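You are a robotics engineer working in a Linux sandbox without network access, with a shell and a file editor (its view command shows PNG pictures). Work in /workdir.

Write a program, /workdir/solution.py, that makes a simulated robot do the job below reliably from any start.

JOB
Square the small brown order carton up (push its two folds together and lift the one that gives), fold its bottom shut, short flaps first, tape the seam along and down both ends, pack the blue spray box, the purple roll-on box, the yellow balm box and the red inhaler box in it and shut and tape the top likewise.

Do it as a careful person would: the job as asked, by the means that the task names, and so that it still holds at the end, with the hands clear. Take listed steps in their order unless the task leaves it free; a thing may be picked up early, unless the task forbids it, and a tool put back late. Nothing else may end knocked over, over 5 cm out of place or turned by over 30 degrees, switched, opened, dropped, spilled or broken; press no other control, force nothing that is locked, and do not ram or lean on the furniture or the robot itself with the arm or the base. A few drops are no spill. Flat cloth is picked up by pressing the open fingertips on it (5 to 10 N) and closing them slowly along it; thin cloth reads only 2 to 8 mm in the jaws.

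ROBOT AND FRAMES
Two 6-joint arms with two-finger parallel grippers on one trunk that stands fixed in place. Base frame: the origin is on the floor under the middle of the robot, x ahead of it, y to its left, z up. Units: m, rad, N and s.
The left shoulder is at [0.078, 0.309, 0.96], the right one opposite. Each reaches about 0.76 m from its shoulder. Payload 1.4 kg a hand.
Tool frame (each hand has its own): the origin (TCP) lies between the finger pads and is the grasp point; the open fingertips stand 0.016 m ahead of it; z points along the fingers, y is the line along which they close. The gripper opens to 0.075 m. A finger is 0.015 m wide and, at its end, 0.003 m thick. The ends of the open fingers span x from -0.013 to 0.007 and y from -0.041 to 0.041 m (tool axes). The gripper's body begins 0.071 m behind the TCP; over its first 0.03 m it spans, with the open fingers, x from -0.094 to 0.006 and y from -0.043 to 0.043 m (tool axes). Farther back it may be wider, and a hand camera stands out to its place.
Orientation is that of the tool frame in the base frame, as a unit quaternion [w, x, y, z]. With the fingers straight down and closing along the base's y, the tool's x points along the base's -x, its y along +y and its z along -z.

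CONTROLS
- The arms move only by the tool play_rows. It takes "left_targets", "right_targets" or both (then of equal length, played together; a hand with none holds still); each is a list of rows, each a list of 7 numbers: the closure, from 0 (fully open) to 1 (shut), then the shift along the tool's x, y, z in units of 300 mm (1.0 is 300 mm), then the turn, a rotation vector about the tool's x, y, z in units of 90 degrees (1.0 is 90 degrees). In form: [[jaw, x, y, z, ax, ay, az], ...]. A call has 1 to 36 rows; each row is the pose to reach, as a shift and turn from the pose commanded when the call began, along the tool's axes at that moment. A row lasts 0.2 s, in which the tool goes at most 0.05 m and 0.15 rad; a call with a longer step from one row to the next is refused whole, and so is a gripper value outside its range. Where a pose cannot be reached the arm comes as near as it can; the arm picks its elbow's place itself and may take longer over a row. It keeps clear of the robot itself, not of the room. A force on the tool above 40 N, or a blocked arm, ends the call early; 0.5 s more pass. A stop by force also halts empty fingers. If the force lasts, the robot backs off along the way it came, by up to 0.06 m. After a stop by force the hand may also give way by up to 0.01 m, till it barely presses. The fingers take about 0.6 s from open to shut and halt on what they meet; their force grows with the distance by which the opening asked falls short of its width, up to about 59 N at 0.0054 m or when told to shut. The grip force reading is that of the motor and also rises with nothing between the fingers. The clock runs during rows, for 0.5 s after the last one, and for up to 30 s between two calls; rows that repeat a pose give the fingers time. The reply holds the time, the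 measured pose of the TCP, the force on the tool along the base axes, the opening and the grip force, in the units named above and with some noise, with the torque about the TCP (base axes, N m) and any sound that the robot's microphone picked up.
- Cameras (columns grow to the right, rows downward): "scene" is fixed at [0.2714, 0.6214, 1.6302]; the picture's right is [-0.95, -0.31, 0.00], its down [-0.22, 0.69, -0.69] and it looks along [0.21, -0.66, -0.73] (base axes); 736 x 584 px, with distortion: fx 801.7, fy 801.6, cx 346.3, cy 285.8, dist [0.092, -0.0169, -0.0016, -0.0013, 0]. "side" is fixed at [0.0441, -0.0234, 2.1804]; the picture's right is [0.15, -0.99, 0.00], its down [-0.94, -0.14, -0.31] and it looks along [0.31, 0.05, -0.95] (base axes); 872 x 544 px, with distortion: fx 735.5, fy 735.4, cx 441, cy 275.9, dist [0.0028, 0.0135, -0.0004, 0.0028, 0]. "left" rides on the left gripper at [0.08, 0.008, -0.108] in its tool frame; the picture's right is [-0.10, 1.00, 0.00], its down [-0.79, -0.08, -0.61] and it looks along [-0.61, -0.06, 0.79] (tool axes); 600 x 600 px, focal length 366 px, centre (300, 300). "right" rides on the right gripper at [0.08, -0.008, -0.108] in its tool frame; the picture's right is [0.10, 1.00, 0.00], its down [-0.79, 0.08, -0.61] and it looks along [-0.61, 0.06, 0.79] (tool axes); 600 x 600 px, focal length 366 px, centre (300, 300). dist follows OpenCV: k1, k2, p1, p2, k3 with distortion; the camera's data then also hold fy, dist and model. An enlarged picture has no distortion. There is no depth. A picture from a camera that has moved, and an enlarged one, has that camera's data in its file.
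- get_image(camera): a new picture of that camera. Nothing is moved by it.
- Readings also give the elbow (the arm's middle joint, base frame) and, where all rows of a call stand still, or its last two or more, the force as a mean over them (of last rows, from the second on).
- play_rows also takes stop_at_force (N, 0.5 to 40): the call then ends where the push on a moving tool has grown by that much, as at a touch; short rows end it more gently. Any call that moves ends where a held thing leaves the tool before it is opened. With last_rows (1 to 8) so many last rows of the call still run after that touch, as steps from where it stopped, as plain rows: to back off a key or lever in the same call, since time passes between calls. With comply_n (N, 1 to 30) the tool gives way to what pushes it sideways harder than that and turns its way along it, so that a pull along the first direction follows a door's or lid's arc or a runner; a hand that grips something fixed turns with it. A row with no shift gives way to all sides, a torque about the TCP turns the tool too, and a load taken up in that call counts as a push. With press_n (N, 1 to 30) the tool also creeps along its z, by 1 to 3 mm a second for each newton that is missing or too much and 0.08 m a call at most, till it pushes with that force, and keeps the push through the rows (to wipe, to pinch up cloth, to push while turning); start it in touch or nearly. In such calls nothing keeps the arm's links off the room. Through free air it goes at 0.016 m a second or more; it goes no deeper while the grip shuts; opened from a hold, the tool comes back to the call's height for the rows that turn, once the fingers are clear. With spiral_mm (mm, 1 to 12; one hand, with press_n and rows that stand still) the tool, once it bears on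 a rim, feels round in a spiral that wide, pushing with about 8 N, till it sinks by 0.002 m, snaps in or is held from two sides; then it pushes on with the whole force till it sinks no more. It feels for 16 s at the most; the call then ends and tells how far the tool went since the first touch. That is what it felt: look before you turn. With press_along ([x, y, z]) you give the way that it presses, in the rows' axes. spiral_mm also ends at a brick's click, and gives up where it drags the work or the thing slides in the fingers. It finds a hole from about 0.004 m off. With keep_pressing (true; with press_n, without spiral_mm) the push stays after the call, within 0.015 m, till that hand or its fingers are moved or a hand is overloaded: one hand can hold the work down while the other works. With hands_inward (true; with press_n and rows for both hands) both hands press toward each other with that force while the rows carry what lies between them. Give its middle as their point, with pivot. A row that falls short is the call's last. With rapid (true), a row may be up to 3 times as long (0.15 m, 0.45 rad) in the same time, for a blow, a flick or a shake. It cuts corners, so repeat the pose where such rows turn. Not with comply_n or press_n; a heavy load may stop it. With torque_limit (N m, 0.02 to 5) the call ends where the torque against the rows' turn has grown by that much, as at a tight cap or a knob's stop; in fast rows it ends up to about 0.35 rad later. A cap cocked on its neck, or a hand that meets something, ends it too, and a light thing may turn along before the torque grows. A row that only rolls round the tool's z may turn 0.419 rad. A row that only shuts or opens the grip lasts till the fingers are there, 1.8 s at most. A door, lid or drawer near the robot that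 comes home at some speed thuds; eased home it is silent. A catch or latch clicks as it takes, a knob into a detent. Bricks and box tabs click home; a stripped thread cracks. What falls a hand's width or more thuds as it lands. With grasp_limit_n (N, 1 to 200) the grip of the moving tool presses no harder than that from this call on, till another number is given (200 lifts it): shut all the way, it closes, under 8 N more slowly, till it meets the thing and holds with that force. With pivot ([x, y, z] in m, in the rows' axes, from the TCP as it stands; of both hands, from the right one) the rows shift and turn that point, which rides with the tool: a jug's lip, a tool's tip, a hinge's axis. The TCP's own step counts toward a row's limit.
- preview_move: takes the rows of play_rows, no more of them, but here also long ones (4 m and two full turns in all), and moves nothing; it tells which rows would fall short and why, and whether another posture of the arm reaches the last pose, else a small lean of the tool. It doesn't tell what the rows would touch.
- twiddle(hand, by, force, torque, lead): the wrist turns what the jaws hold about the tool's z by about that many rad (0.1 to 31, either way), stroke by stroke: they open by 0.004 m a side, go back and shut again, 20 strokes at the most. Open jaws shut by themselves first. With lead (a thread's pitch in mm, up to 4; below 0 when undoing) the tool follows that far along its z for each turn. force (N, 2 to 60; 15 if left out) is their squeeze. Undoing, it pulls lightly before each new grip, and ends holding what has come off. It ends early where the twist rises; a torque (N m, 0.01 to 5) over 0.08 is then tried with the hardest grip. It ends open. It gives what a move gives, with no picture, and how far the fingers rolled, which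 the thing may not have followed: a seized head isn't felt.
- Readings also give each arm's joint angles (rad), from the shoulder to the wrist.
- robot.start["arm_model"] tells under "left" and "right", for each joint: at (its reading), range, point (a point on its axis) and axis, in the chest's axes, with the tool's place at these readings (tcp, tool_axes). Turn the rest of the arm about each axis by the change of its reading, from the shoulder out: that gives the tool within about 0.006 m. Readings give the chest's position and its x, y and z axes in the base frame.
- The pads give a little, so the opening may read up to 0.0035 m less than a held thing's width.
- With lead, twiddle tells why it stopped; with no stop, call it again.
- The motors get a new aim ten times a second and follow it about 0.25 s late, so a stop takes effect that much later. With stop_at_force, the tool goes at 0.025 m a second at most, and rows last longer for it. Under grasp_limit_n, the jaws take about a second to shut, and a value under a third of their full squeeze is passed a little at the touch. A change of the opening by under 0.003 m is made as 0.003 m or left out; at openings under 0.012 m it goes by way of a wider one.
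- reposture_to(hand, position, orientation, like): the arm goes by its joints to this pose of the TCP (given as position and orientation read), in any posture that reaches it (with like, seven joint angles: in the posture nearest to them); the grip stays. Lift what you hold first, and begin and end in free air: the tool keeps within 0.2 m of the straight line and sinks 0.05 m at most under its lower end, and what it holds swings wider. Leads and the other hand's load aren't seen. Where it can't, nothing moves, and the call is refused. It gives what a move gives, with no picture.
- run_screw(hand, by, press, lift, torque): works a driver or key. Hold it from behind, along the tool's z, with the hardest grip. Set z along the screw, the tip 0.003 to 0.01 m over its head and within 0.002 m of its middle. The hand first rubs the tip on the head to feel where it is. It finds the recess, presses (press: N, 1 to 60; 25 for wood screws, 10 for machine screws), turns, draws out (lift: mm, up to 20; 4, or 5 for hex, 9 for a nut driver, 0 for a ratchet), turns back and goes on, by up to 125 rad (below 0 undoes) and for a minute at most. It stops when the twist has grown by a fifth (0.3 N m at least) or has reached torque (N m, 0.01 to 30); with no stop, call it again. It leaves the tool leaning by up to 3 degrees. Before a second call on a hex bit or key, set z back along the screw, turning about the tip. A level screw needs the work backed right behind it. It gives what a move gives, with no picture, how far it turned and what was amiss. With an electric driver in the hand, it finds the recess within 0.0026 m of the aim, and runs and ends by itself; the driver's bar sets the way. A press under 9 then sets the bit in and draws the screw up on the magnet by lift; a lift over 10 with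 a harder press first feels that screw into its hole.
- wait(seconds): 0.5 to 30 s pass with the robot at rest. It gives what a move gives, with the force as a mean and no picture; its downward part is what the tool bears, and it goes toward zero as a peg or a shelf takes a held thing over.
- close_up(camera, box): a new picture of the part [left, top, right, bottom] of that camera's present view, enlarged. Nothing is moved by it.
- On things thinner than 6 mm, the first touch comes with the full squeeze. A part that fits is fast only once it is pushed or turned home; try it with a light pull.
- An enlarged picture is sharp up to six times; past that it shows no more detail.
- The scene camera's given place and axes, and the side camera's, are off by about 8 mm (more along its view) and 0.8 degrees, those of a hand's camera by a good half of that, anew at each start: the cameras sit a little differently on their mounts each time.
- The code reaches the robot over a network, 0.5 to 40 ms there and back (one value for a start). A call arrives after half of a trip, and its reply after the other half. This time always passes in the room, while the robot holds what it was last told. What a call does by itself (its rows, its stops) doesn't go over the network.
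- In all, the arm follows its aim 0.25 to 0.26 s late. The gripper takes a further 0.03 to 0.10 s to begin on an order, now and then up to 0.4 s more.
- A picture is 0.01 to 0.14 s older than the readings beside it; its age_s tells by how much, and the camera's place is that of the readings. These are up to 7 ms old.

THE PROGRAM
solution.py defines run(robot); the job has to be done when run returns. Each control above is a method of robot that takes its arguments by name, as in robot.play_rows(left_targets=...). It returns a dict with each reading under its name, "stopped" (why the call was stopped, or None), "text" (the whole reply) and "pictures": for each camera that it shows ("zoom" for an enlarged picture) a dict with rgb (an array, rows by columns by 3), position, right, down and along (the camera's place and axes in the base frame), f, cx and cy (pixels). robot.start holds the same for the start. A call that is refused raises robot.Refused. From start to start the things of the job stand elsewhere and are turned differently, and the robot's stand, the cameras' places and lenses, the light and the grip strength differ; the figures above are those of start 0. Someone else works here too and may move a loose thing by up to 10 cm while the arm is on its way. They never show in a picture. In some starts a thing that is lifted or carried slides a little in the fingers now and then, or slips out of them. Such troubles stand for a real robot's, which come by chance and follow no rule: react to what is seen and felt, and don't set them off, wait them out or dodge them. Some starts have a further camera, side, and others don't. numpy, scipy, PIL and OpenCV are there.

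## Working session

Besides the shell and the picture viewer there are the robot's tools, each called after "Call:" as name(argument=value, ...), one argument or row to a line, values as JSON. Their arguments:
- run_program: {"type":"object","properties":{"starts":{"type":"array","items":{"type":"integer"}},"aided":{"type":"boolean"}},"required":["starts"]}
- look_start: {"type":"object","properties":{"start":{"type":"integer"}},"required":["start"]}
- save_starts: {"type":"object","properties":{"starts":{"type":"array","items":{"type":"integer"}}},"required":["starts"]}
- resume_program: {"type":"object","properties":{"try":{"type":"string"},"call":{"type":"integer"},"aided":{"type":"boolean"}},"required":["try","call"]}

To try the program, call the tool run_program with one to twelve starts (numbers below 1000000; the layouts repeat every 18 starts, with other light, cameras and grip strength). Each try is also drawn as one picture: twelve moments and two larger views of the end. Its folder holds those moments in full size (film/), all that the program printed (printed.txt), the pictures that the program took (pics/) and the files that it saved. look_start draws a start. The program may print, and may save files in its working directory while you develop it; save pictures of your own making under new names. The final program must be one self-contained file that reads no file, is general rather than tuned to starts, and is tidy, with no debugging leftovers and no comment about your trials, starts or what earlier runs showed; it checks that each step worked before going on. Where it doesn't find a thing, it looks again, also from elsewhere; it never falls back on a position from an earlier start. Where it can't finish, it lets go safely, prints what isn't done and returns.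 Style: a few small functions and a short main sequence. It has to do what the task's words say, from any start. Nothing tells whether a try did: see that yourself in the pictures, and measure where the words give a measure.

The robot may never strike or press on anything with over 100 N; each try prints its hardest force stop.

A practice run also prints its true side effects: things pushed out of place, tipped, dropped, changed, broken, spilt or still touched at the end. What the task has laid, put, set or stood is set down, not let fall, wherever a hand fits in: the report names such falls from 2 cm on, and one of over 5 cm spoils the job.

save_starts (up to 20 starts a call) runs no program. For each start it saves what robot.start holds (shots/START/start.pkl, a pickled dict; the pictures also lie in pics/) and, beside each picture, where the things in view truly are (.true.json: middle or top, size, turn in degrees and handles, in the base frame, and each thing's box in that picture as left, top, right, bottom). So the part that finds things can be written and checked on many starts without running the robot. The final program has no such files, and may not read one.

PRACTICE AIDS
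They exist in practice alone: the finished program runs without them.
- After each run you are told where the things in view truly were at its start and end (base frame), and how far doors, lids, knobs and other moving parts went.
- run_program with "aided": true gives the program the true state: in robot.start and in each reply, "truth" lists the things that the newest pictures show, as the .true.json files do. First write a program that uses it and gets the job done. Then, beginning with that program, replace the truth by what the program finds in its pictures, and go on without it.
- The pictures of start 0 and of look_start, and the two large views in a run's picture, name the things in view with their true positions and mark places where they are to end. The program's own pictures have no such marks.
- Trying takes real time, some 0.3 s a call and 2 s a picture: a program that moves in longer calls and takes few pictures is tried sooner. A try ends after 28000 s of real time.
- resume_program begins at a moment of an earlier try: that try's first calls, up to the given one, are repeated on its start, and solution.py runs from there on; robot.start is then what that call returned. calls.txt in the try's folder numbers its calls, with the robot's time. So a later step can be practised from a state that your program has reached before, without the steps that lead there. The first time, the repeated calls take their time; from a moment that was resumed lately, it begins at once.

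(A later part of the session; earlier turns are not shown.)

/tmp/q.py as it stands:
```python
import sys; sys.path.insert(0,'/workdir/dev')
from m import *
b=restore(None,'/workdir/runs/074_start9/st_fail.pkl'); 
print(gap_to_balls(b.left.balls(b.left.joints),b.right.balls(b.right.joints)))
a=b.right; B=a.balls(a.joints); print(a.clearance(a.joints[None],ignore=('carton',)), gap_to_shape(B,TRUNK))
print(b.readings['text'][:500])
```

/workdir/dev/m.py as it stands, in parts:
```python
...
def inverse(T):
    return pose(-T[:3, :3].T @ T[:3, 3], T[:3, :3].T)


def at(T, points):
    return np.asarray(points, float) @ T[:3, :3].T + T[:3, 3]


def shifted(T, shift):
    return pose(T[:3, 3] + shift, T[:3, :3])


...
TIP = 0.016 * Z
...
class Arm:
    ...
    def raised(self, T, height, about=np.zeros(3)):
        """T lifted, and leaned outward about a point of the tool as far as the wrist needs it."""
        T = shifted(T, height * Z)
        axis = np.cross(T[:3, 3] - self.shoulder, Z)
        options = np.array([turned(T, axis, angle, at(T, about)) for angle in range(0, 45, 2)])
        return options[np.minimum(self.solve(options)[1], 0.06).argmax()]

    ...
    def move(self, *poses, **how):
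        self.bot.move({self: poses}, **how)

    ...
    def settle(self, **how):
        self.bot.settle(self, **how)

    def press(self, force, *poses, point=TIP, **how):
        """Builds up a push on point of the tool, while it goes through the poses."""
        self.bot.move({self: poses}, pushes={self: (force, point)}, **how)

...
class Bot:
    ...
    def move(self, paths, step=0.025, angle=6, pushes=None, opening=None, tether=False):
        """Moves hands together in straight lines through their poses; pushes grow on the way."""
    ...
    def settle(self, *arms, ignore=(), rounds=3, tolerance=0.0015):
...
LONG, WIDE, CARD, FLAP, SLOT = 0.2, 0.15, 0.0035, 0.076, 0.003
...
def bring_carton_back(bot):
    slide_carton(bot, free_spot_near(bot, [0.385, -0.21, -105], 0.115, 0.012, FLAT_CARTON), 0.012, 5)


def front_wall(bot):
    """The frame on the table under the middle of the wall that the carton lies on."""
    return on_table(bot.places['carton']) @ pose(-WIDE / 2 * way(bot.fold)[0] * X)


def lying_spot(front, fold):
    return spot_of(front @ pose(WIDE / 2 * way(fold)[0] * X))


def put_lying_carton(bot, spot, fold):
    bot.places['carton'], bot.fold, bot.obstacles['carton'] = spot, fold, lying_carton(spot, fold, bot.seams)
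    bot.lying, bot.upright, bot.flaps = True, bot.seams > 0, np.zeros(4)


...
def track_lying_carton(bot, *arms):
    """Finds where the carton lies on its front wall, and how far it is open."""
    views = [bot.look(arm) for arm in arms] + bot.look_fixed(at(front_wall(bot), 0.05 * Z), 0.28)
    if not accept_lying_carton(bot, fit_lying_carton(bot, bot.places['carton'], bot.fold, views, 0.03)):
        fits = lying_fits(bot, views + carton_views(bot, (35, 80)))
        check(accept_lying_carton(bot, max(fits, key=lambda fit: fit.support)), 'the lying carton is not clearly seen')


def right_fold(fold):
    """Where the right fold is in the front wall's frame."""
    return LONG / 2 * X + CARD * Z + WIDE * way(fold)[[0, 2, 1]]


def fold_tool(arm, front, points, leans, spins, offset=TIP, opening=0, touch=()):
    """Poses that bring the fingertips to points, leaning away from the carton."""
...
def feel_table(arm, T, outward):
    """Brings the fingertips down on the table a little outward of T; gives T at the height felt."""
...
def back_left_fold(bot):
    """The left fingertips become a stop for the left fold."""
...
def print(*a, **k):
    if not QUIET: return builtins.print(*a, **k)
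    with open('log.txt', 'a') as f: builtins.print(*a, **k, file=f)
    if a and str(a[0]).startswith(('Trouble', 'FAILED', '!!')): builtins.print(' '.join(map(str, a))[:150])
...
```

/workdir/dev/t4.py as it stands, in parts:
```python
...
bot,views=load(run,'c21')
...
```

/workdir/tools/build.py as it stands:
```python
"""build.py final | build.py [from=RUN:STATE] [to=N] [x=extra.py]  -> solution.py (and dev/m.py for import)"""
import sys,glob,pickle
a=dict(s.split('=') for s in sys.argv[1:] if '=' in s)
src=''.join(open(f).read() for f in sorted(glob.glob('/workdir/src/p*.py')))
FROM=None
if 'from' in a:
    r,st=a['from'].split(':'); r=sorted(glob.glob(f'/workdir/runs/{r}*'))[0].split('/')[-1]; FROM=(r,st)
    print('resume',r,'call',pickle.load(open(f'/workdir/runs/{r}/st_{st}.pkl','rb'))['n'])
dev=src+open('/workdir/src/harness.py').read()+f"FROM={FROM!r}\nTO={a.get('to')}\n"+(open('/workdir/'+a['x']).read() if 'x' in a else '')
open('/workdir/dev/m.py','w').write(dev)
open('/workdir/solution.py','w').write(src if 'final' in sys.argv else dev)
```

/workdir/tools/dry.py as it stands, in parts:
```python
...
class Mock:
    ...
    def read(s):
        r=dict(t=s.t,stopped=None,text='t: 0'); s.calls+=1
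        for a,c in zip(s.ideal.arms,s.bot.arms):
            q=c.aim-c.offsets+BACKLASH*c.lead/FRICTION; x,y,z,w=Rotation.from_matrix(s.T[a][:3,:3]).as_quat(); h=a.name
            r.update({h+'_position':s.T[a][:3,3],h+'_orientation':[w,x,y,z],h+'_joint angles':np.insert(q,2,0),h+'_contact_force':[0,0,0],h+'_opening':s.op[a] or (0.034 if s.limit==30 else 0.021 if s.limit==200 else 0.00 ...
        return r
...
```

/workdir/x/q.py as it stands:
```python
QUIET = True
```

Call:
resume_program(
  try="136_start25",
  call=373,
  aided=true,
)

```text
start 25: the program ran to its end; ended at 692 s after 65 calls; force stops 0; side effects: none; picture: runs/153_start25/film.png
truly, at the start (base frame, m): small brown order carton middle [0.409, -0.214, 0.742], turned -117.0 degrees; blue spray box middle [0.337, 0.266, 0.757], turned -126.0 degrees; small brown order carton inside top [0.367, -0.192, 0.818], turned -117.0 degrees; purple roll-on box middle [0.43, 0.162, 0.757], turned -11.0 degrees; yellow balm box middle [0.491, 0.012, 0.757], turned -78.0 degrees; red inhaler box middle [0.409, 0.048, 0.781], turned -91.0 degrees; small brown order carton left bottom flap middle [0.343, -0.152, 0.748], turned to 0.0 degrees (shut 90.0, open 0.0); small brown order carton front bottom flap middle [0.328, -0.172, 0.742], turned to 0.0 degrees (shut 90.0, open 0.0); small brown order carton left wall middle [0.42, -0.192, 0.748], turned to 2.0 degrees (shut 90.0, open 0.0); small brown order carton back bottom flap middle [0.259, -0.305, 0.751], turned to 0.0 degrees (shut 90.0, open 0.0); small brown order carton back wall middle [0.34, -0.347, 0.751], turned to 178.0 degrees (shut 90.0, open 0.0); small brown order carton left top flap middle [0.498,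 -0.232, 0.748], turned to 0.0 degrees (shut 90.0, open 0.0); small brown order carton front top flap middle [0.49, -0.256, 0.742], turned to 0.0 degrees (shut 90.0, open 0.0); small brown order carton back top flap middle [0.421, -0.389, 0.751], turned to 0.0 degrees (shut 90.0, open 0.0); carton leaflet middle [0.644, 0.065, 0.873], turned -90.0 degrees
truly, at the end (base frame, m): small brown order carton middle [0.371, -0.165, 0.742], turned -102.0 degrees; blue spray box middle [0.634, -0.233, 0.781], turned -180.0 degrees; small brown order carton inside top [0.325, -0.155, 0.818], turned -102.0 degrees; purple roll-on box middle [0.635, -0.305, 0.781], turned 180.0 degrees; yellow balm box middle [0.635, -0.375, 0.781], turned -180.0 degrees; red inhaler box middle [0.636, -0.448, 0.781], turned 180.0 degrees; small brown order carton right bottom flap middle [0.249, -0.318, 0.744], turned to 0.0 degrees (shut 90.0, open 0.0); small brown order carton back bottom flap middle [0.25, -0.293, 0.751], turned to 0.0 degrees (shut 90.0, open 0.0); small brown order carton right wall middle [0.334, -0.337, 0.744], turned to 2.0 degrees (shut 90.0, open 0.0); red tape gun middle [0.449, -0.571, 0.769], turned 10.0 degrees; small brown order carton back wall middle [0.34, -0.312, 0.751], turned to 178.0 degrees (shut 90.0, open 0.0); small brown order carton right top flap middle [0.42, -0.354, 0.744], turned to 0.0 degrees (shut 90.0, open 0.0); small brown order carton back top flap middle [0.429, -0.331, 0.751], turned to 0.0 degrees (shut 90.0, open 0.0)
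truly, parts that move: small brown order carton left bottom flap turns from 90 (shut) to 0 (open) degrees: 0 at the start, 0 to 0 on the way, 0 at the end; small brown order carton front bottom flap turns from 90 (shut) to 0 (open) degrees: 0 at the start, 0 to 0.2 on the way, 0.2 at the end; small brown order carton left wall turns from 90 (shut) to 0 (open) degrees: 2 at the start, 2 to 2 on the way, 2 at the end; small brown order carton back bottom flap turns from 90 (shut) to 0 (open) degrees: 0 at the start, 0 to 0 on the way, 0 at the end; small brown order carton back wall turns from 90 (shut) to 0 (open) degrees: 178 at the start, 178 to 178 on the way, 178 at the end; small brown order carton left top flap turns from 90 (shut) to 0 (open) degrees: 0 at the start, 0 to 0 on the way, 0 at the end; small brown order carton front top flap turns from 90 (shut) to 0 (open) degrees: 0 at the start, 0 to 0.1 on the way, 0.1 at the end; small brown order carton back top flap turns from 90 (shut) to 0 (open) degrees: 0 at the start, 0 to 0 on the way, 0 at the end
9 4] trim[1 0 -0] off[-2 2 -3]
409 l F[-4 8 8] 12 push[0 -2 -3] lead[8 -5 -3] trim[-1 0 -2] off[7 7 0] | r F[4 -4 -3] 6 push[0 2 -0] lead[-9 9 4] trim[-1 1 2] off[-1 8 3]
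410 l F[-2 8 6] 10 push[-1 -3 -3] lead[8 -5 -3] trim[-1 0 -2] off[7 5 0] | r F[3 -3 -2] 5 push[1 3 -0] lead[-9 9 4] trim[-1 1 2] off[0 12 4]
411 l F[-2 4 2] 5 push[-1 -4 -3] lead[8 -5 -3] trim[-1 0 -2] off[3 -2 0] | r F[2 -2 -3] 4 push[1 4 -0] lead[-9 9 4] trim[-1 1 2] off[2 16 6]
412 l F[-4 7 6] 10 push[-1 -5 -3] lead[8 -5 -3] trim[-1 0 -2] off[1 -4 0] | r F[2 -2 -2] 4 push[1 5 -0] lead[-9 9 4] trim[-1 1 2] off[4 19 7]
413 l F[-4 3 4] 6 push[-1 -6 -3] lead[8 -5 -3] trim[-1 0 -2] off[-5 -12 0] | r F[3 -3 -2] 5 push[1 6 -0] lead[-9 9 4] trim[-1 1 2] off[5 21 8]
414 l F[-4 4 4] 7 push[-2 -7 -3] lead[8 -5 -3] trim[-1 0 -2] off[-5 -12 1] | r F[2 -3 -2] 4 push[2 7 -0] lead[-9 9 4] trim[-1 1 2] off[4 27 9]
415 l F[-4 4 4] 7 push[-2 -8 -3] lead[8 -5 -3] trim[-1 0 -2] off[-10 -18 1] | r F[2 -3 -2] 4 push[2 8 -0] lead[-9 9 4] trim[-1 1 2] off[6 33 11]
416 l F[-5 4 4] 7 push[-2 -10 -3] lead[8 -5 -3] trim[-1 0 -2] off[-14 -21 3] | r F[1 -3 -2] 3 push[2 10 -0] lead[-9 9 4] trim[-1 1 2] off[5 38 15]
417 l F[-5 4 4] 7 push[-3 -13 -3] lead[8 -5 -3] trim[-1 0 -2] off[-20 -29 8] | r F[3 -4 -2] 5 push[3 13 -0] lead[-9 9 4] trim[-1 1 2] off[8 48 20]
418 l F[-5 4 2] 6 push[-4 -17 -3] lead[8 -5 -3] trim[-1 0 -2] off[-32 -42 16] | r F[3 -3 -1] 5 push[4 17 -0] lead[-9 9 4] trim[-1 1 2] off[9 66 31]
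419 l F[-4 2 3] 5 push[-5 -18 -3] lead[8 -5 -3] trim[-1 0 -2] off[-35 -46 17] | r F[-2 -2 -3] 4 push[5 18 -1] lead[-2 4 5] trim[-1 1 2] off[0 72 28]
420 l F[-5 3 2] 6 push[-4 -16 -3] lead[8 -5 -3] trim[-1 0 -2] off[-33 -45 17] | r F[-1 -1 -4] 4 push[4 16 -3] lead[3 0 5] trim[-1 1 2] off[10 62 24]
421 l F[-3 1 2] 3 push[-3 -13 -3] lead[8 -5 -3] trim[-1 0 -2] off[-25 -39 16] | r F[0 -2 -4] 4 push[3 13 -4] lead[3 0 6] trim[-1 1 2] off[10 48 15]
422 l F[-3 1 2] 4 push[-2 -9 -3] lead[8 -5 -3] trim[-1 0 -2] off[-15 -29 10] | r F[-1 -1 -3] 3 push[2 9 -4] lead[2 1 6] trim[-1 1 2] off[9 31 8]
423 l F[-2 0 2] 3 push[-2 -7 -3] lead[8 -5 -3] trim[-1 0 -2] off[-10 -25 8] | r F[0 -1 -4] 4 push[2 7 -4] lead[2 1 6] trim[-1 1 1] off[8 23 4]
424 l F[-3 0 3] 4 push[-1 -3 -3] lead[8 -5 -3] trim[-1 0 -2] off[-1 -14 1] | r F[2 0 2] 3 push[1 3 -1] lead[-2 -1 -6] trim[-1 1 2] off[2 10 3]
q [0.38 0.83 1.67 0.2  0.68 0.28] [-0.55  0.46  1.61  1.38  1.14 -0.62]
  438 lying: fold 2.0 (true 2.0) err [ 4. -4. -0.] at [   0.359   -0.242 -102.311]
```

```bash
cd /workdir && sed -n '/^def fold_tool/,/^def push_folds/p;/^def overfold/,$p' src/p6*.py; head -12 runs/153_start25/printed.txt | cut -c1-220; echo; grep -v "^left\|^right\|^t:\|^chest" runs/141_start25/printed.txt | head -24 | cut -c1-220
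```

```text
def fold_tool(arm, front, points, leans, spins, offset=TIP, opening=0, touch=()):
    """Poses that bring the fingertips to points, leaning away from the carton."""
    choices = list(itertools.product(leans, spins, (0, 12, 22, 32) if arm.side > 0 else (12, 22)))
    options = [[front @ tip_at(point, turn(Z, spin) @ turn(Y, lean) @ facing(90, 90 - tilt), offset) for point in points]
               for lean, spin, tilt in choices]
    costs = [1e-4 * (abs(lean - leans[0]) + abs(spin) + tilt) for lean, spin, tilt in choices]
    return arm.choose(options, costs, ignore=('carton', 'table'), opening=opening,
                      touch=joined([arm.bot.obstacles['table'], *touch]))


def feel_table(arm, T, outward):
    """Brings the fingertips down on the table a little outward of T; gives T at the height felt."""
    beside = shifted(T, 0.015 * outward)
    arm.travel(arm.raised(shifted(beside, 0.01 * outward), 0.035), 0)
    arm.move(shifted(beside, 0.012 * Z))
    arm.settle()
    arm.press(-3 * Z, shifted(beside, -0.002 * Z), step=0.003)
    return shifted(T, (arm.place - T)[2, 3] * Z)


def back_left_fold(bot):
    """The left fingertips become a stop for the left fold."""
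    front = front_wall(bot)
    leaning = lying_carton(lying_spot(front, 103), 103)
    stop = fold_tool(bot.left, front, [-LONG / 2 * X], (-52, -47), (15, -15, 30, -30), touch=[leaning])[0]
    stop = feel_table(bot.left, stop, -front[:3, 0])
    bot.left.press(-2 * Z, shifted(stop, -0.006 * front[:3, 0]), step=0.003)
    return stop


def push_folds(bot, height):
def overfold(bot, seconds):
    """Takes the walls far past square and holds them there, since their creases spring back.

    The right fingers straddle the right fold. Past square they press it down, and the left
    hand gets out of the way.
    """
    (left, right), front, opening = bot.arms, front_wall(bot), 0.02
    folds = [bot.fold] + [fold for fold in (40, 55, 70, 85) if fold > bot.fold + 5] + [100, 112, 124, 135]
    points = [right_fold(fold) - 0.018 * X + (CARD + np.interp(fold, (60, 90), (0.004, 0))) * Z for fold in folds]
    upper_tip = TIP + opening / 2 * Y
    path = fold_tool(right, front, points, (30, 38, 22), (0, 15, -15), upper_tip, opening)
    u, stop = front[:3, 0], back_left_fold(bot)
    right.travel(shifted(path[0], 0.02 * u + 0.03 * Z), opening)
    right.move(shifted(path[0], 0.01 * u + 0.002 * Z), step=0.008)
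    right.settle()
    for fold, T in zip(folds, path):
        inward, down = np.interp(fold, (85, 100, 112), (4, 3, 2)), np.interp(fold, (70, 100, 112, 135), (0, 9, 8, 2))
        backing = (stop, inward * u - 3 * Z) if fold < 105 else (shifted(stop, -0.002 * (fold - 85) * u + 0.006 * Z), 0 * Z)
        bot.move({left: [backing[0]], right: [T]}, step=0.006,
                 pushes={left: (backing[1], TIP), right: (-inward * u - down * Z, upper_tip)})
    left.move(left.raised(shifted(left.goal, -0.04 * u), 0.08))
    for _ in range(seconds // 10):
        bot.wait(10)
    right.press(0 * Z, *path[-2:-5:-1], point=upper_tip, step=0.01)
    right.move(right.raised(shifted(path[-4], 0.05 * u), 0.04), step=0.012)
    put_lying_carton(bot, lying_spot(front, 85), 85)


def square_carton(bot):
    heights, times = [0.008, 0.0095, 0.007, 0.011], [20, 40, 80, 120, 120]
    while bot.fold < 87 and heights and times:
        if bot.fold < 10:
            bring_carton_back(bot)
            push_folds(bot, heights.pop(0))
        else:
            overfold(bot, times.pop(0))
        bot.wait(2)
        track_lying_carton(bot, *bot.arms)
    check(82 < bot.fold < 98, 'the carton does not stay square')

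397 l F[-5 6 10] 13 push[0 0 -3] lead[10 -5 -6] trim[-1 0 -2] off[1 1 3] | r F[0 0 -2] 2 push[0 0 0] lead[0 0 6] trim[0 0 -0] off[2 1 2]
398 l F[-4 6 6] 9 push[0 0 -2] lead[6 -4 -1] trim[-1 0 -2] off[3 8 -0] | r F[0 0 -2] 2 push[0 0 0] lead[0 0 6] trim[0 0 -0] off[2 1 2]
400 l F[-2 6 4] 7 push[0 0 -2] lead[6 -4 -1] trim[-1 0 -2] off[4 7 -0] | r F[1 -1 3] 4 push[0 0 0] lead[-2 4 -5] trim[0 0 0] off[-4 0 1]
404 l F[-4 5 4] 7 push[0 0 -2] lead[6 -4 -1] trim[-1 0 -2] off[4 6 0] | r F[0 -1 8] 8 push[0 0 -3] lead[-4 1 -5] trim[1 0 -1] off[1 -1 2]
405 l F[-2 5 4] 6 push[0 0 -2] lead[6 -4 -1] trim[-1 0 -2] off[5 6 -0] | r F[4 -5 -3] 7 push[0 0 0] lead[-9 9 4] trim[1 0 -0] off[-2 2 -3]
409 l F[-4 8 8] 12 push[0 -2 -3] lead[8 -5 -3] trim[-1 0 -2] off[7 7 0] | r F[4 -4 -3] 6 push[0 2 -0] lead[-9 9 4] trim[-1 1 2] off[-1 8 3]
410 l F[-2 8 6] 10 push[-1 -3 -3] lead[8 -5 -3] trim[-1 0 -2] off[7 5 0] | r F[3 -3 -2] 5 push[1 3 -0] lead[-9 9 4] trim[-1 1 2] off[0 12 4]
411 l F[-2 4 2] 5 push[-1 -4 -3] lead[8 -5 -3] trim[-1 0 -2] off[3 -2 0] | r F[2 -2 -3] 4 push[1 4 -0] lead[-9 9 4] trim[-1 1 2] off[2 16 6]
412 l F[-4 7 6] 10 push[-1 -5 -3] lead[8 -5 -3] trim[-1 0 -2] off[1 -4 0] | r F[2 -2 -2] 4 push[1 5 -0] lead[-9 9 4] trim[-1 1 2] off[4 19 7]
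413 l F[-4 3 4] 6 push[-1 -6 -3] lead[8 -5 -3] trim[-1 0 -2] off[-5 -12 0] | r F[3 -3 -2] 5 push[1 6 -0] lead[-9 9 4] trim[-1 1 2] off[5 21 8]
414 l F[-4 4 4] 7 push[-2 -7 -3] lead[8 -5 -3] trim[-1 0 -2] off[-5 -12 1] | r F[2 -3 -2] 4 push[2 7 -0] lead[-9 9 4] trim[-1 1 2] off[4 27 9]
415 l F[-4 4 4] 7 push[-2 -8 -3] lead[8 -5 -3] trim[-1 0 -2] off[-10 -18 1] | r F[2 -3 -2] 4 push[2 8 -0] lead[-9 9 4] trim[-1 1 2] off[6 33 11]

397 l F[-6 4 10] 12 push[0 0 -3] lead[11 -3 -6] trim[-1 0 -2] off[-3 1 2] | r F[0 0 -3] 3 push[0 0 0] lead[0 0 6] trim[0 0 0] off[2 0 2]
398 l F[-5 8 8] 12 push[0 0 -2] lead[8 -5 -3] trim[-1 0 -2] off[0 9 -0] | r F[0 1 -3] 3 push[0 0 0] lead[0 0 6] trim[0 0 0] off[2 1 2]
400 l F[-4 7 6] 10 push[0 0 -2] lead[8 -5 -3] trim[-1 0 -2] off[0 8 -0] | r F[1 -1 3] 4 push[0 0 0] lead[-2 4 -5] trim[0 0 0] off[-3 0 1]
404 l F[-5 7 6] 11 push[0 0 -2] lead[8 -5 -3] trim[-1 0 -2] off[1 8 0] | r F[-2 0 8] 9 push[0 0 -3] lead[-2 3 -5] trim[-1 2 -0] off[0 0 2]
405 l F[-4 6 5] 9 push[0 0 -2] lead[8 -5 -3] trim[-1 0 -2] off[1 7 0] | r F[5 -5 -3] 7 push[0 0 0] lead[-9 9 4] trim[-1 2 -0] off[-3 3 -3]
409 l F[-4 10 8] 13 push[-1 -3 -3] lead[9 -6 -5] trim[-1 0 -2] off[3 7 1] | r F[2 -4 -2] 5 push[1 3 -0] lead[-9 9 4] trim[0 0 2] off[-1 13 5]
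   NOTE 410 ['stopped in row 4 (left hand): the force on the tool passed its limit at 40 N (the readings are from after the stop); the commanded pose is now the mea']
stops so far: 1, the hardest at 40 N
st
before [ 0.41  -0.023  0.746] [ 0.319 -0.372  0.771] [ 0.392 -0.05   0.737] [ 0.325 -0.351  0.785]
q [ 0.47  1.    1.67 -0.08  0.71  0.43] [-0.49  0.74  1.9   0.83  1.04 -0.56]
FAILED at call 416 run:2697 extra:2855 push_folds:2843 push_folds:1765 push:1761 _mv2:2831 send:496 _tk2:2852 take:506 Trouble('a move ended early: stopped in row 4 (left hand): the force on the tool passed its limit at 
== state fail call 416 t=633
```

```bash
cd /workdir; echo; grep -h "lying: fold" runs/1[0-3][0-9]_start*/log.txt | awk '{print $4}' | awk '{ if ($1<10) a++; else b++ } END {print a, b}'; for d in runs/1[1-3][0-9]_start*/; do [ -f $d/log.txt ] && echo -n "$(basename $d): " && awk '/^== 4/{f=1} /^== 5/{f=0} f&&/lying: fold/{printf "%s ", $4} f&&/Trouble/{printf "T "}' $d/log.txt && echo; done
```

```text
9 162
115_start0: 20.6 92.7 
115_start1: 21.2 92.5 
115_start13: 22.1 92.5 
115_start16: 21.3 92.9 
115_start2: 21.1 92.4 
115_start4: 21.3 92.3 
116_start0: 22.2 92.7 
116_start13: 2.1 21.6 92.6 
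116_start2: 21.7 92.4 
116_start4: 21.2 92.6 
116_start5: 20.6 92.7 
116_start6: T 21.1 92.4 
119_start10: 
119_start11: 
119_start3: 
119_start7: 
119_start8: 
119_start9: 
120_start10: 
120_start11: 1.9 2.0 20.4 92.7 
120_start3: 
120_start7: 21.2 92.8 
120_start8: 21.4 92.8 
120_start9: 21.0 92.5 
133_start12: 21.7 92.7 
133_start14: 22.7 92.7 
133_start15: 22.7 92.3 
133_start17: 2.3 22.0 92.6 
133_start21: 22.2 92.8 
133_start28: 23.0 92.9 
135_start19: 22.8 92.6 
135_start26: 22.0 92.6 
135_start27: 21.8 92.7 
135_start31: 22.6 92.9 
135_start34: 22.6 92.8 
135_start40: 22.3 92.8 
136_start18: 1.6 21.9 92.9 
136_start20: 
136_start23: 2.1 T 21.6 93.0 
136_start25: T T 2.2 T T 
136_start29: 22.0 92.8 
```

```bash
cd /workdir; awk '/^== 4/{f=1} f' runs/136_start25/log.txt | cut -c1-200; awk '/^== 4/{f=1} /^== 5/{f=0} f' runs/136_start23/log.txt | cut -c1-200; awk '/^== 4/{f=1} /^== 5/{f=0} f' runs/116_start6/log.txt | cut -c1-200; sed -n '/^def right_fold/,/^def fold_tool/p' src/p6*.py
```

```text
== 4 stand the boxes aside: call 373 t=575 real 148 cpu 13
   NOTE 409 ['stopped in row 3 (left hand): the force on the tool passed its limit at 40 N (the readings are from after the stop); the commanded pose is now the mea']
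!! call 411 square_carton:1808 push_folds:1765 push:1761 send:496 take:506
Trouble: a move ended early: stopped in row 3 (left hand): the force on the tool passed its limit at 40 N (the readings are from after the stop); the commanded pose is now the measured one
  430 found carton [   0.359   -0.228 -103.182] lying fold 2 [0. 0. 0. 0.] T [0.372, -0.15, 0.742] yaw -103.0 tilt 0 
  431 gun at [ 0.451 -0.575 10.086] err [ 2. -4.  0.] (0.92, 82, 0.6, 0.6, 0.1) (0.92, 82, 0.6, 0.6, 0.1)
   NOTE 477 ['stopped in row 4 (left hand): the force on the tool passed its limit at 40 N (the readings are from after the stop); the commanded pose is now the mea']
!! call 479 square_carton:1808 push_folds:1765 push:1761 send:496 take:506
Trouble: a move ended early: stopped in row 4 (left hand): the force on the tool passed its limit at 40 N (the readings are from after the stop); the commanded pose is now the measured one
  498 found carton [   0.36    -0.229 -102.78 ] lying fold 2 [0. 0. 0. 0.] T [0.372, -0.153, 0.742] yaw -102.0 tilt 0 
  499 gun at [ 0.451 -0.575 10.177] err [ 2. -4.  0.] (0.92, 83, 0.6, 0.6, 0.1) (0.92, 83, 0.6, 0.6, 0.1)
  568 lying: fold 2.2 (true 2.0) err [ 5. -4. -1.] at [   0.36    -0.234 -101.773]
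   NOTE 605 ['stopped in row 4 (left hand): the force on the tool passed its limit at 40 N (the readings are from after the stop); the commanded pose is now the mea']
!! call 607 square_carton:1808 push_folds:1765 push:1761 send:496 take:506
Trouble: a move ended early: stopped in row 4 (left hand): the force on the tool passed its limit at 40 N (the readings are from after the stop); the commanded pose is now the measured one
FAILED at call 607 run:2694 Trouble('gave up')
== state fail call 607 t=955
== 4 stand the boxes aside: call 289 t=494 real 161 cpu 10
  349 lying: fold 2.1 (true 2.0) err [-7. -1.  0.] at [  0.347  -0.236 -98.832]
   NOTE 386 ['stopped in row 4 (left hand): the force on the tool passed its limit at 40 N (the readings are from after the stop); the commanded pose is now the mea']
!! call 388 square_carton:1808 push_folds:1765 push:1761 send:496 take:506
Trouble: a move ended early: stopped in row 4 (left hand): the force on the tool passed its limit at 40 N (the readings are from after the stop); the commanded pose is now the measured one
  407 found carton [   0.356   -0.228 -101.134] lying fold 2 [0. 0. 0. 0.] T [0.379, -0.154, 0.742] yaw -102.0 tilt 0 
  411 gun at [ 0.445 -0.522 10.966] err [-4. -1.  1.] (0.58, 142, 0.8, 0.8, 0.2) (0.71, 175, 0.7, 0.7, 0.2)
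  463 lying: fold 21.6 (true 21.6) err [-8. -1.  0.] at [   0.362   -0.205 -102.544]
  492 lying: fold 93.0 (true 92.8) err [-7. -0.  0.] at [   0.384   -0.127 -102.953]
== 4 stand the boxes aside: call 321 t=466 real 181 cpu 14
   NOTE 362 ['stopped in row 3 (left hand): the force on the tool passed its limit at 40 N (the readings are from after the stop); the commanded pose is now the mea']
!! call 364 square_carton:1795 push_folds:1752 push:1748 send:490 take:500
Trouble: a move ended early: stopped in row 3 (left hand): the force on the tool passed its limit at 40 N (the readings are from after the stop); the commanded pose is now the measured one
  384 found carton [  0.45   -0.227 -97.655] lying fold 2 [0. 0. 0. 0.] T [0.457, -0.152, 0.742] yaw -98.0 tilt 0 
  444 lying: fold 21.1 (true 21.0) err [ 4. -0. -0.] at [   0.443   -0.199 -100.365]
  474 lying: fold 92.4 (true 92.7) err [ 4.  0. -0.] at [   0.456   -0.125 -100.148]
def right_fold(fold):
    """Where the right fold is in the front wall's frame."""
    return LONG / 2 * X + CARD * Z + WIDE * way(fold)[[0, 2, 1]]


def fold_tool(arm, front, points, leans, spins, offset=TIP, opening=0, touch=()):
```

```bash
cd /workdir && sed -n '/^def bring_carton_back/,/^def right_fold/p' src/p6*.py; cat > dev/t6.py <<'EOF'
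from q import *
import re
for run in ['116_start13','120_start11','133_start17','136_start18','136_start23','136_start25','135_start19','135_start26']:
    L=open(f'/workdir/runs/{run}/log.txt').read().split('== 4')[1].split('== 5')[0]
    print(run, [re.sub(r'\s+',' ',l.split('fold')[1][:5]+l.split('at')[-1]) for l in L.split('\n') if 'lying: fold' in l])
EOF
cd dev && python3 t6.py
```

```text
def bring_carton_back(bot):
    slide_carton(bot, free_spot_near(bot, [0.385, -0.21, -105], 0.115, 0.012, FLAT_CARTON), 0.012, 5)


def front_wall(bot):
    """The frame on the table under the middle of the wall that the carton lies on."""
    return on_table(bot.places['carton']) @ pose(-WIDE / 2 * way(bot.fold)[0] * X)


def lying_spot(front, fold):
    return spot_of(front @ pose(WIDE / 2 * way(fold)[0] * X))


def put_lying_carton(bot, spot, fold):
    bot.places['carton'], bot.fold, bot.obstacles['carton'] = spot, fold, lying_carton(spot, fold, bot.seams)
    bot.lying, bot.upright, bot.flaps = True, bot.seams > 0, np.zeros(4)


def fit_lying_carton(bot, spot, fold, views, reach):
    return Fit(bot, lambda x: lying_carton(x[:3], x[3], bot.seams), np.r_[spot, fold], [0.02, 0.02, 8, 15], views,
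               CARD_AND_TAPE, reach, others_than(bot, 'carton'))


def accept_lying_carton(bot, fit):
    if fit.quality > 0.55 and fit.support > 80 and (fit.doubt < [0.002, 0.002, 1, 2]).all():
        put_lying_carton(bot, fit.x[:3], fit.x[3])
        return True


def carton_views(bot, slopes):
    """Views of the carton from both hands, which keep well off it, and from the fixed cameras."""
    check(not any(arm.busy for arm in bot.arms), 'the carton is not where it should be')
    middle, views = on_table(bot.places['carton'], 0.08)[:3, 3], []
    height = WIDE + 0.03 if bot.lying else stand_height(bot) + LEGS
    rest(*bot.arms)
    for arm in bot.arms:
        with contextlib.suppress(Trouble), supposing(bot, carton=block_on_table(bot.places['carton'], (0.34, 0.34, height))):
            views.append(look_at(arm, middle, distances=(0.33, 0.55), slopes=slopes, margin=0.03))
        rest(arm)
    return views + bot.look_fixed()


def lying_fits(bot, views):
    """Fits of the lying carton, begun where it was and wherever else the views suggest."""
    front, spot = front_wall(bot), bot.places['carton']
    for fold in (90,) if bot.seams else (2, 30, 55, 85):
        size = (LONG + WIDE * way(fold)[0], LONG_WALL + FLAP * (1 if bot.seams else 2), CARD + WIDE * way(fold)[1])
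        found = locate(views, CARD_AND_TAPE, size, Map(spot[:2], (0.3, 0.3)), np.arange(-180, 0, 6))[1]
        starts = [lying_spot(front, fold)]
        for heading in found[2] + np.array((0, 90, 180, -90) if bot.seams else (0,)):
            starts.append(np.r_[found[:2], heading] + FLAP / 2 * bool(bot.seams) * way(heading + 90))
        yield from (fit_lying_carton(bot, start, fold, views, 0.04) for start in starts)


def track_lying_carton(bot, *arms):
    """Finds where the carton lies on its front wall, and how far it is open."""
    views = [bot.look(arm) for arm in arms] + bot.look_fixed(at(front_wall(bot), 0.05 * Z), 0.28)
    if not accept_lying_carton(bot, fit_lying_carton(bot, bot.places['carton'], bot.fold, views, 0.03)):
        fits = lying_fits(bot, views + carton_views(bot, (35, 80)))
        check(accept_lying_carton(bot, max(fits, key=lambda fit: fit.support)), 'the lying carton is not clearly seen')


def right_fold(fold):
116_start13 [' 2.1 [ 0.441 -0.254 -97.98 ]', ' 21.6 [ 0.457 -0.207 -101.017]', ' 92.6 [ 0.472 -0.129 -101.036]']
120_start11 [' 1.9 [ 0.378 -0.243 -104.124]', ' 2.0 [ 0.373 -0.241 -104.246]', ' 20.4 [ 0.393 -0.207 -102.061]', ' 92.7 [ 0.409 -0.13 -102.406]']
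133_start17 [' 2.3 [ 0.381 -0.237 -101.181]', ' 22.0 [ 0.396 -0.204 -101.238]', ' 92.6 [ 0.412 -0.126 -101.526]']
136_start18 [' 1.6 [ 0.494 -0.212 -102.176]', ' 21.9 [ 0.494 -0.208 -99.442]', ' 92.9 [ 0.505 -0.141 -99.564]']
136_start23 [' 2.1 [ 0.347 -0.236 -98.832]', ' 21.6 [ 0.362 -0.205 -102.544]', ' 93.0 [ 0.384 -0.127 -102.953]']
136_start25 [' 2.2 [ 0.36 -0.234 -101.773]']
135_start19 [' 22.8 [ 0.441 -0.208 -98.616]', ' 92.6 [ 0.452 -0.138 -98.735]']
135_start26 [' 22.0 [ 0.34 -0.179 -105.067]', ' 92.6 [ 0.362 -0.101 -104.089]']
```

```bash
cd /workdir && cat > x/f2.py <<'EOF'
def trial(bot, height, full):
    (left, right), front, folds = bot.arms, front_wall(bot), (2, 10, 20, 30, 45, 60)
    u, lifts = front[:3, 0], fold_tool(right, front, [right_fold(fold) for fold in folds], (30, 22), (15, -15, 30, -30))
    stop = back_left_fold(bot)
    level = feel_table(right, shifted(lifts[0], -right_fold(2)[2] * Z), u)
    lifts = {fold: shifted(T, ((level - lifts[0])[2, 3] + height) * Z) for fold, T in zip(folds, lifts)}
    right.press(0 * Z, shifted(lifts[2], 0.015 * u), shifted(lifts[2], 0.008 * u), step=0.003)
    right.settle(tolerance=0.0007)
    out = []
    def log(tag):
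        r = at(right.place, TIP) - at(lifts[2], TIP); l = at(left.place, TIP) - at(stop, TIP)
        out.append('%s:%.0f,%.0f/%.0f,%.0f' % (tag, l @ u * 1000, l[2] * 1000, -r @ u * 1000, (r[2] + height) * 1000))
    def push(fold, force):
        bot.move({left: [stop], right: [lifts[fold]]}, step=0.005, angle=3, pushes={
            left: (force * u - 3 * Z, TIP), right: (-force * (u + np.tan(np.radians(0.55 * (fold - 2))) * Z), TIP)})
    log('s')
    right.move(shifted(lifts[2], -0.002 * u), step=0.002); log('p')
    for force in (2, 3, 4, 5, 6, 7, 8.5, 10, 13, 18)[:10 if full else 5]:
        push(2, force)
        if force in (2, 4, 6, 10, 18): log(force)
    gives = False
    if full:
        for fold, force in ((10, 19), (20, 17), (30, 13)):
            push(fold, force); log('f%d' % fold)
        gives = np.linalg.norm(at(right.place, TIP) - at(left.place, TIP)) < LONG + WIDE - 0.002
        for fold, force in ((45, 9), (60, 7), (45, 3)) if gives else ((20, 13), (10, 13), (2, 8)):
            push(fold, force)
    R = inverse(front) @ lifts[2]
    print('h%.1f' % (height * 1000), ' '.join(out), 'tool', R[:3, 1].round(2), R[:3, 2].round(2))
    away = {left: shifted(stop, -0.04 * u + 0.003 * Z), right: shifted(right.goal, 0.06 * u)}
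    bot.move({arm: [T, arm.raised(T, 0.06)] for arm, T in away.items()}, step=0.012, pushes={arm: (0 * Z, TIP) for arm in bot.arms})
    put_lying_carton(bot, lying_spot(front, 25 if gives else 2), 25 if gives else 2)
def extra(bot):
    for h, full in ((0.010, 0), (0.008, 0), (0.006, 0), (0.002, 1), (0.004, 1), (0.006, 1), (0.008, 1)):
        if bot.fold > 10: break
        bring_carton_back(bot); trial(bot, h, full); track_lying_carton(bot, *bot.arms)
EOF
python3 tools/build.py from=136_start25:s4 x=x/f2.py; grep "== 4" runs/120_start11/log.txt runs/133_start17/log.txt runs/116_start13/log.txt; ls runs/133_start17/*.pkl | head -20
```

```text
resume 136_start25 call 373
runs/120_start11/log.txt:== 4 stand the boxes aside: call 319 t=482 real 251 cpu 17
runs/133_start17/log.txt:== 4 stand the boxes aside: call 284 t=448 real 192 cpu 11
runs/116_start13/log.txt:== 4 stand the boxes aside: call 299 t=450 real 179 cpu 18
runs/133_start17/st_1.pkl
runs/133_start17/st_10.pkl
runs/133_start17/st_11.pkl
runs/133_start17/st_2.pkl
runs/133_start17/st_3.pkl
runs/133_start17/st_4.pkl
runs/133_start17/st_5.pkl
runs/133_start17/st_6.pkl
runs/133_start17/st_7.pkl
runs/133_start17/st_8.pkl
runs/133_start17/st_9.pkl
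runs/133_start17/st_c101.pkl
runs/133_start17/st_c1056.pkl
runs/133_start17/st_c1067.pkl
runs/133_start17/st_c122.pkl
runs/133_start17/st_c147.pkl
runs/133_start17/st_c170.pkl
runs/133_start17/st_c195.pkl
runs/133_start17/st_c218.pkl
runs/133_start17/st_c237.pkl
```

Call:
resume_program(
  try="136_start25",
  call=373,
  aided=true,
)

```text
start 25: the program ran to its end; ended at 774 s after 133 calls; force stops 0; side effects: none; picture: runs/154_start25/film.png
truly, at the start (base frame, m): small brown order carton middle [0.409, -0.214, 0.742], turned -117.0 degrees; blue spray box middle [0.337, 0.266, 0.757], turned -126.0 degrees; small brown order carton inside top [0.367, -0.192, 0.818], turned -117.0 degrees; purple roll-on box middle [0.43, 0.162, 0.757], turned -11.0 degrees; yellow balm box middle [0.491, 0.012, 0.757], turned -78.0 degrees; red inhaler box middle [0.409, 0.048, 0.781], turned -91.0 degrees; small brown order carton left bottom flap middle [0.343, -0.152, 0.748], turned to 0.0 degrees (shut 90.0, open 0.0); small brown order carton front bottom flap middle [0.328, -0.172, 0.742], turned to 0.0 degrees (shut 90.0, open 0.0); small brown order carton left wall middle [0.42, -0.192, 0.748], turned to 2.0 degrees (shut 90.0, open 0.0); small brown order carton back bottom flap middle [0.259, -0.305, 0.751], turned to 0.0 degrees (shut 90.0, open 0.0); small brown order carton back wall middle [0.34, -0.347, 0.751], turned to 178.0 degrees (shut 90.0, open 0.0); small brown order carton left top flap middle [0.498, -0.232, 0.748], turned to 0.0 degrees (shut 90.0, open 0.0); small brown order carton front top flap middle [0.49, -0.256, 0.742], turned to 0.0 degrees (shut 90.0, open 0.0); small brown order carton back top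 flap middle [0.421, -0.389, 0.751], turned to 0.0 degrees (shut 90.0, open 0.0); carton leaflet middle [0.644, 0.065, 0.873], turned -90.0 degrees
truly, at the end (base frame, m): small brown order carton middle [0.373, -0.126, 0.742], turned -100.0 degrees; blue spray box middle [0.634, -0.233, 0.781], turned -180.0 degrees; small brown order carton inside top [0.326, -0.118, 0.818], turned -100.0 degrees; purple roll-on box middle [0.635, -0.305, 0.781], turned 180.0 degrees; yellow balm box middle [0.635, -0.375, 0.781], turned -180.0 degrees; red inhaler box middle [0.636, -0.448, 0.781], turned 180.0 degrees; small brown order carton left wall middle [0.378, -0.095, 0.774], turned to 22.7 degrees (shut 90.0, open 0.0); small brown order carton left top flap middle [0.464, -0.111, 0.774], turned to 0.0 degrees (shut 90.0, open 0.0); small brown order carton left bottom flap middle [0.292, -0.08, 0.774], turned to 0.0 degrees (shut 90.0, open 0.0); small brown order carton back wall middle [0.348, -0.263, 0.803], turned to 157.3 degrees (shut 90.0, open 0.0); small brown order carton right wall middle [0.343, -0.294, 0.771], turned to 22.7 degrees (shut 90.0, open 0.0); small brown order carton front top flap middle [0.463, -0.143, 0.742], turned to 0.1 degrees (shut 90.0, open 0.0); small brown order carton front bottom flap middle [0.283, -0.11, 0.742], turned to 0.5 degrees (shut 90.0, open 0.0); small brown order carton back bottom flap middle [0.258, -0.246, 0.803], turned to 0.0 degrees (shut 90.0, open 0.0); small brown order carton back top flap middle [0.438, -0.279, 0.803], turned to 0.0 degrees (shut 90.0, open 0.0); small brown order carton right bottom flap middle [0.257, -0.278, 0.771], turned to 0.0 degrees (shut 90.0, open 0.0)
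truly, parts that move: small brown order carton left bottom flap turns from 90 (shut) to 0 (open) degrees: 0 at the start, 0 to 0 on the way, 0 at the end; small brown order carton front bottom flap turns from 90 (shut) to 0 (open) degrees: 0 at the start, 0 to 0.5 on the way, 0.5 at the end; small brown order carton left wall turns from 90 (shut) to 0 (open) degrees: 2 at the start, 2 to 67.2 on the way, 22.7 at the end; small brown order carton back bottom flap turns from 90 (shut) to 0 (open) degrees: 0 at the start, 0 to 0 on the way, 0 at the end; small brown order carton back wall turns from 90 (shut) to 0 (open) degrees: 178 at the start, 112.8 to 178 on the way, 157.3 at the end; small brown order carton left top flap turns from 90 (shut) to 0 (open) degrees: 0 at the start, 0 to 0 on the way, 0 at the end; small brown order carton front top flap turns from 90 (shut) to 0 (open) degrees: 0 at the start, 0 to 0.1 on the way, 0.1 at the end; small brown order carton back top flap turns from 90 (shut) to 0 (open) degrees: 0 at the start, 0 to 0 on the way, 0 at the end
h10.0 s:-13,1/-7,12 p:-13,1/1,10 2:-10,1/6,12 4:-3,1/13,15 6:6,2/20,19 tool [-0.84 -0.22  0.5 ] [-0.48 -0.13 -0.87]
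  418 lying: fold 2.1 (true 2.0) err [ 6. -3. -0.] at [   0.364   -0.219 -104.194]
h8.0 s:-13,1/-7,8 p:-13,1/-0,8 2:-9,1/2,9 4:-6,2/6,10 6:-5,1/6,11 tool [-0.84 -0.22  0.5 ] [-0.48 -0.13 -0.87]
  443 lying: fold 2.2 (true 2.0) err [ 5. -3. -1.] at [   0.365   -0.213 -103.506]
h6.0 s:-14,-0/-7,7 p:-14,-0/0,5 2:-9,1/4,6 4:-6,1/6,8 6:-6,1/6,8 tool [-0.84 -0.22  0.5 ] [-0.48 -0.13 -0.87]
  468 lying: fold 2.1 (true 2.0) err [ 5. -4. -0.] at [   0.367   -0.207 -103.017]
h2.0 s:-13,-0/-6,2 p:-13,-0/1,2 2:-9,1/4,3 4:-7,0/7,4 6:-7,1/7,4 10:-3,1/5,5 18:0,2/7,5 f10:2,2/5,22 f20:3,2/11,51 f30:2,1/20,74 tool [-0.84 -0.22  0.5 ] [-0.48 -0.13 -0.87]
  506 lying: fold 22.5 (true 22.7) err [ 5. -5. -1.] at [   0.365   -0.199 -100.542]
```

```bash
cd /workdir && sed -i 's/for h, full in .*/for h, full in ((0.008, 0), (0.0065, 0), (0.0005, 1), (0.002, 1), (0.004, 1), (0.006, 1)):/' x/f2.py && python3 tools/build.py from=133_start17:s4 x=x/f2.py; cat tools/build.py | head -40
```

```text
"""build.py final | build.py [from=RUN:STATE] [to=N] [x=extra.py]  -> solution.py (and dev/m.py for import)"""
import sys,glob,pickle
a=dict(s.split('=') for s in sys.argv[1:] if '=' in s)
src=''.join(open(f).read() for f in sorted(glob.glob('/workdir/src/p*.py')))
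FROM=None
if 'from' in a:
    r,st=a['from'].split(':'); r=sorted(glob.glob(f'/workdir/runs/{r}*'))[0].split('/')[-1]; FROM=(r,st)
    print('resume',r,'call',pickle.load(open(f'/workdir/runs/{r}/st_{st}.pkl','rb'))['n'])
dev=src+open('/workdir/src/harness.py').read()+f"FROM={FROM!r}\nTO={a.get('to')}\n"+(open('/workdir/'+a['x']).read() if 'x' in a else '')
open('/workdir/dev/m.py','w').write(dev)
open('/workdir/solution.py','w').write(src if 'final' in sys.argv else dev)Traceback (most recent call last):
  File "/workdir/tools/build.py", line 8, in <module>
    print('resume',r,'call',pickle.load(open(f'/workdir/runs/{r}/st_{st}.pkl','rb'))['n'])
                                        ~~~~^^^^^^^^^^^^^^^^^^^^^^^^^^^^^^^^^^^^^^^
FileNotFoundError: [Errno 2] No such file or directory: '/workdir/runs/133_start17/st_s4.pkl'
```

```bash
cd /workdir && for r in 133_start17 120_start11 136_start18; do cp runs/$r/st_4.pkl runs/$r/st_s4.pkl; done; python3 tools/build.py from=133_start17:s4 x=x/f2.py
```

```text
resume 133_start17 call 284
```

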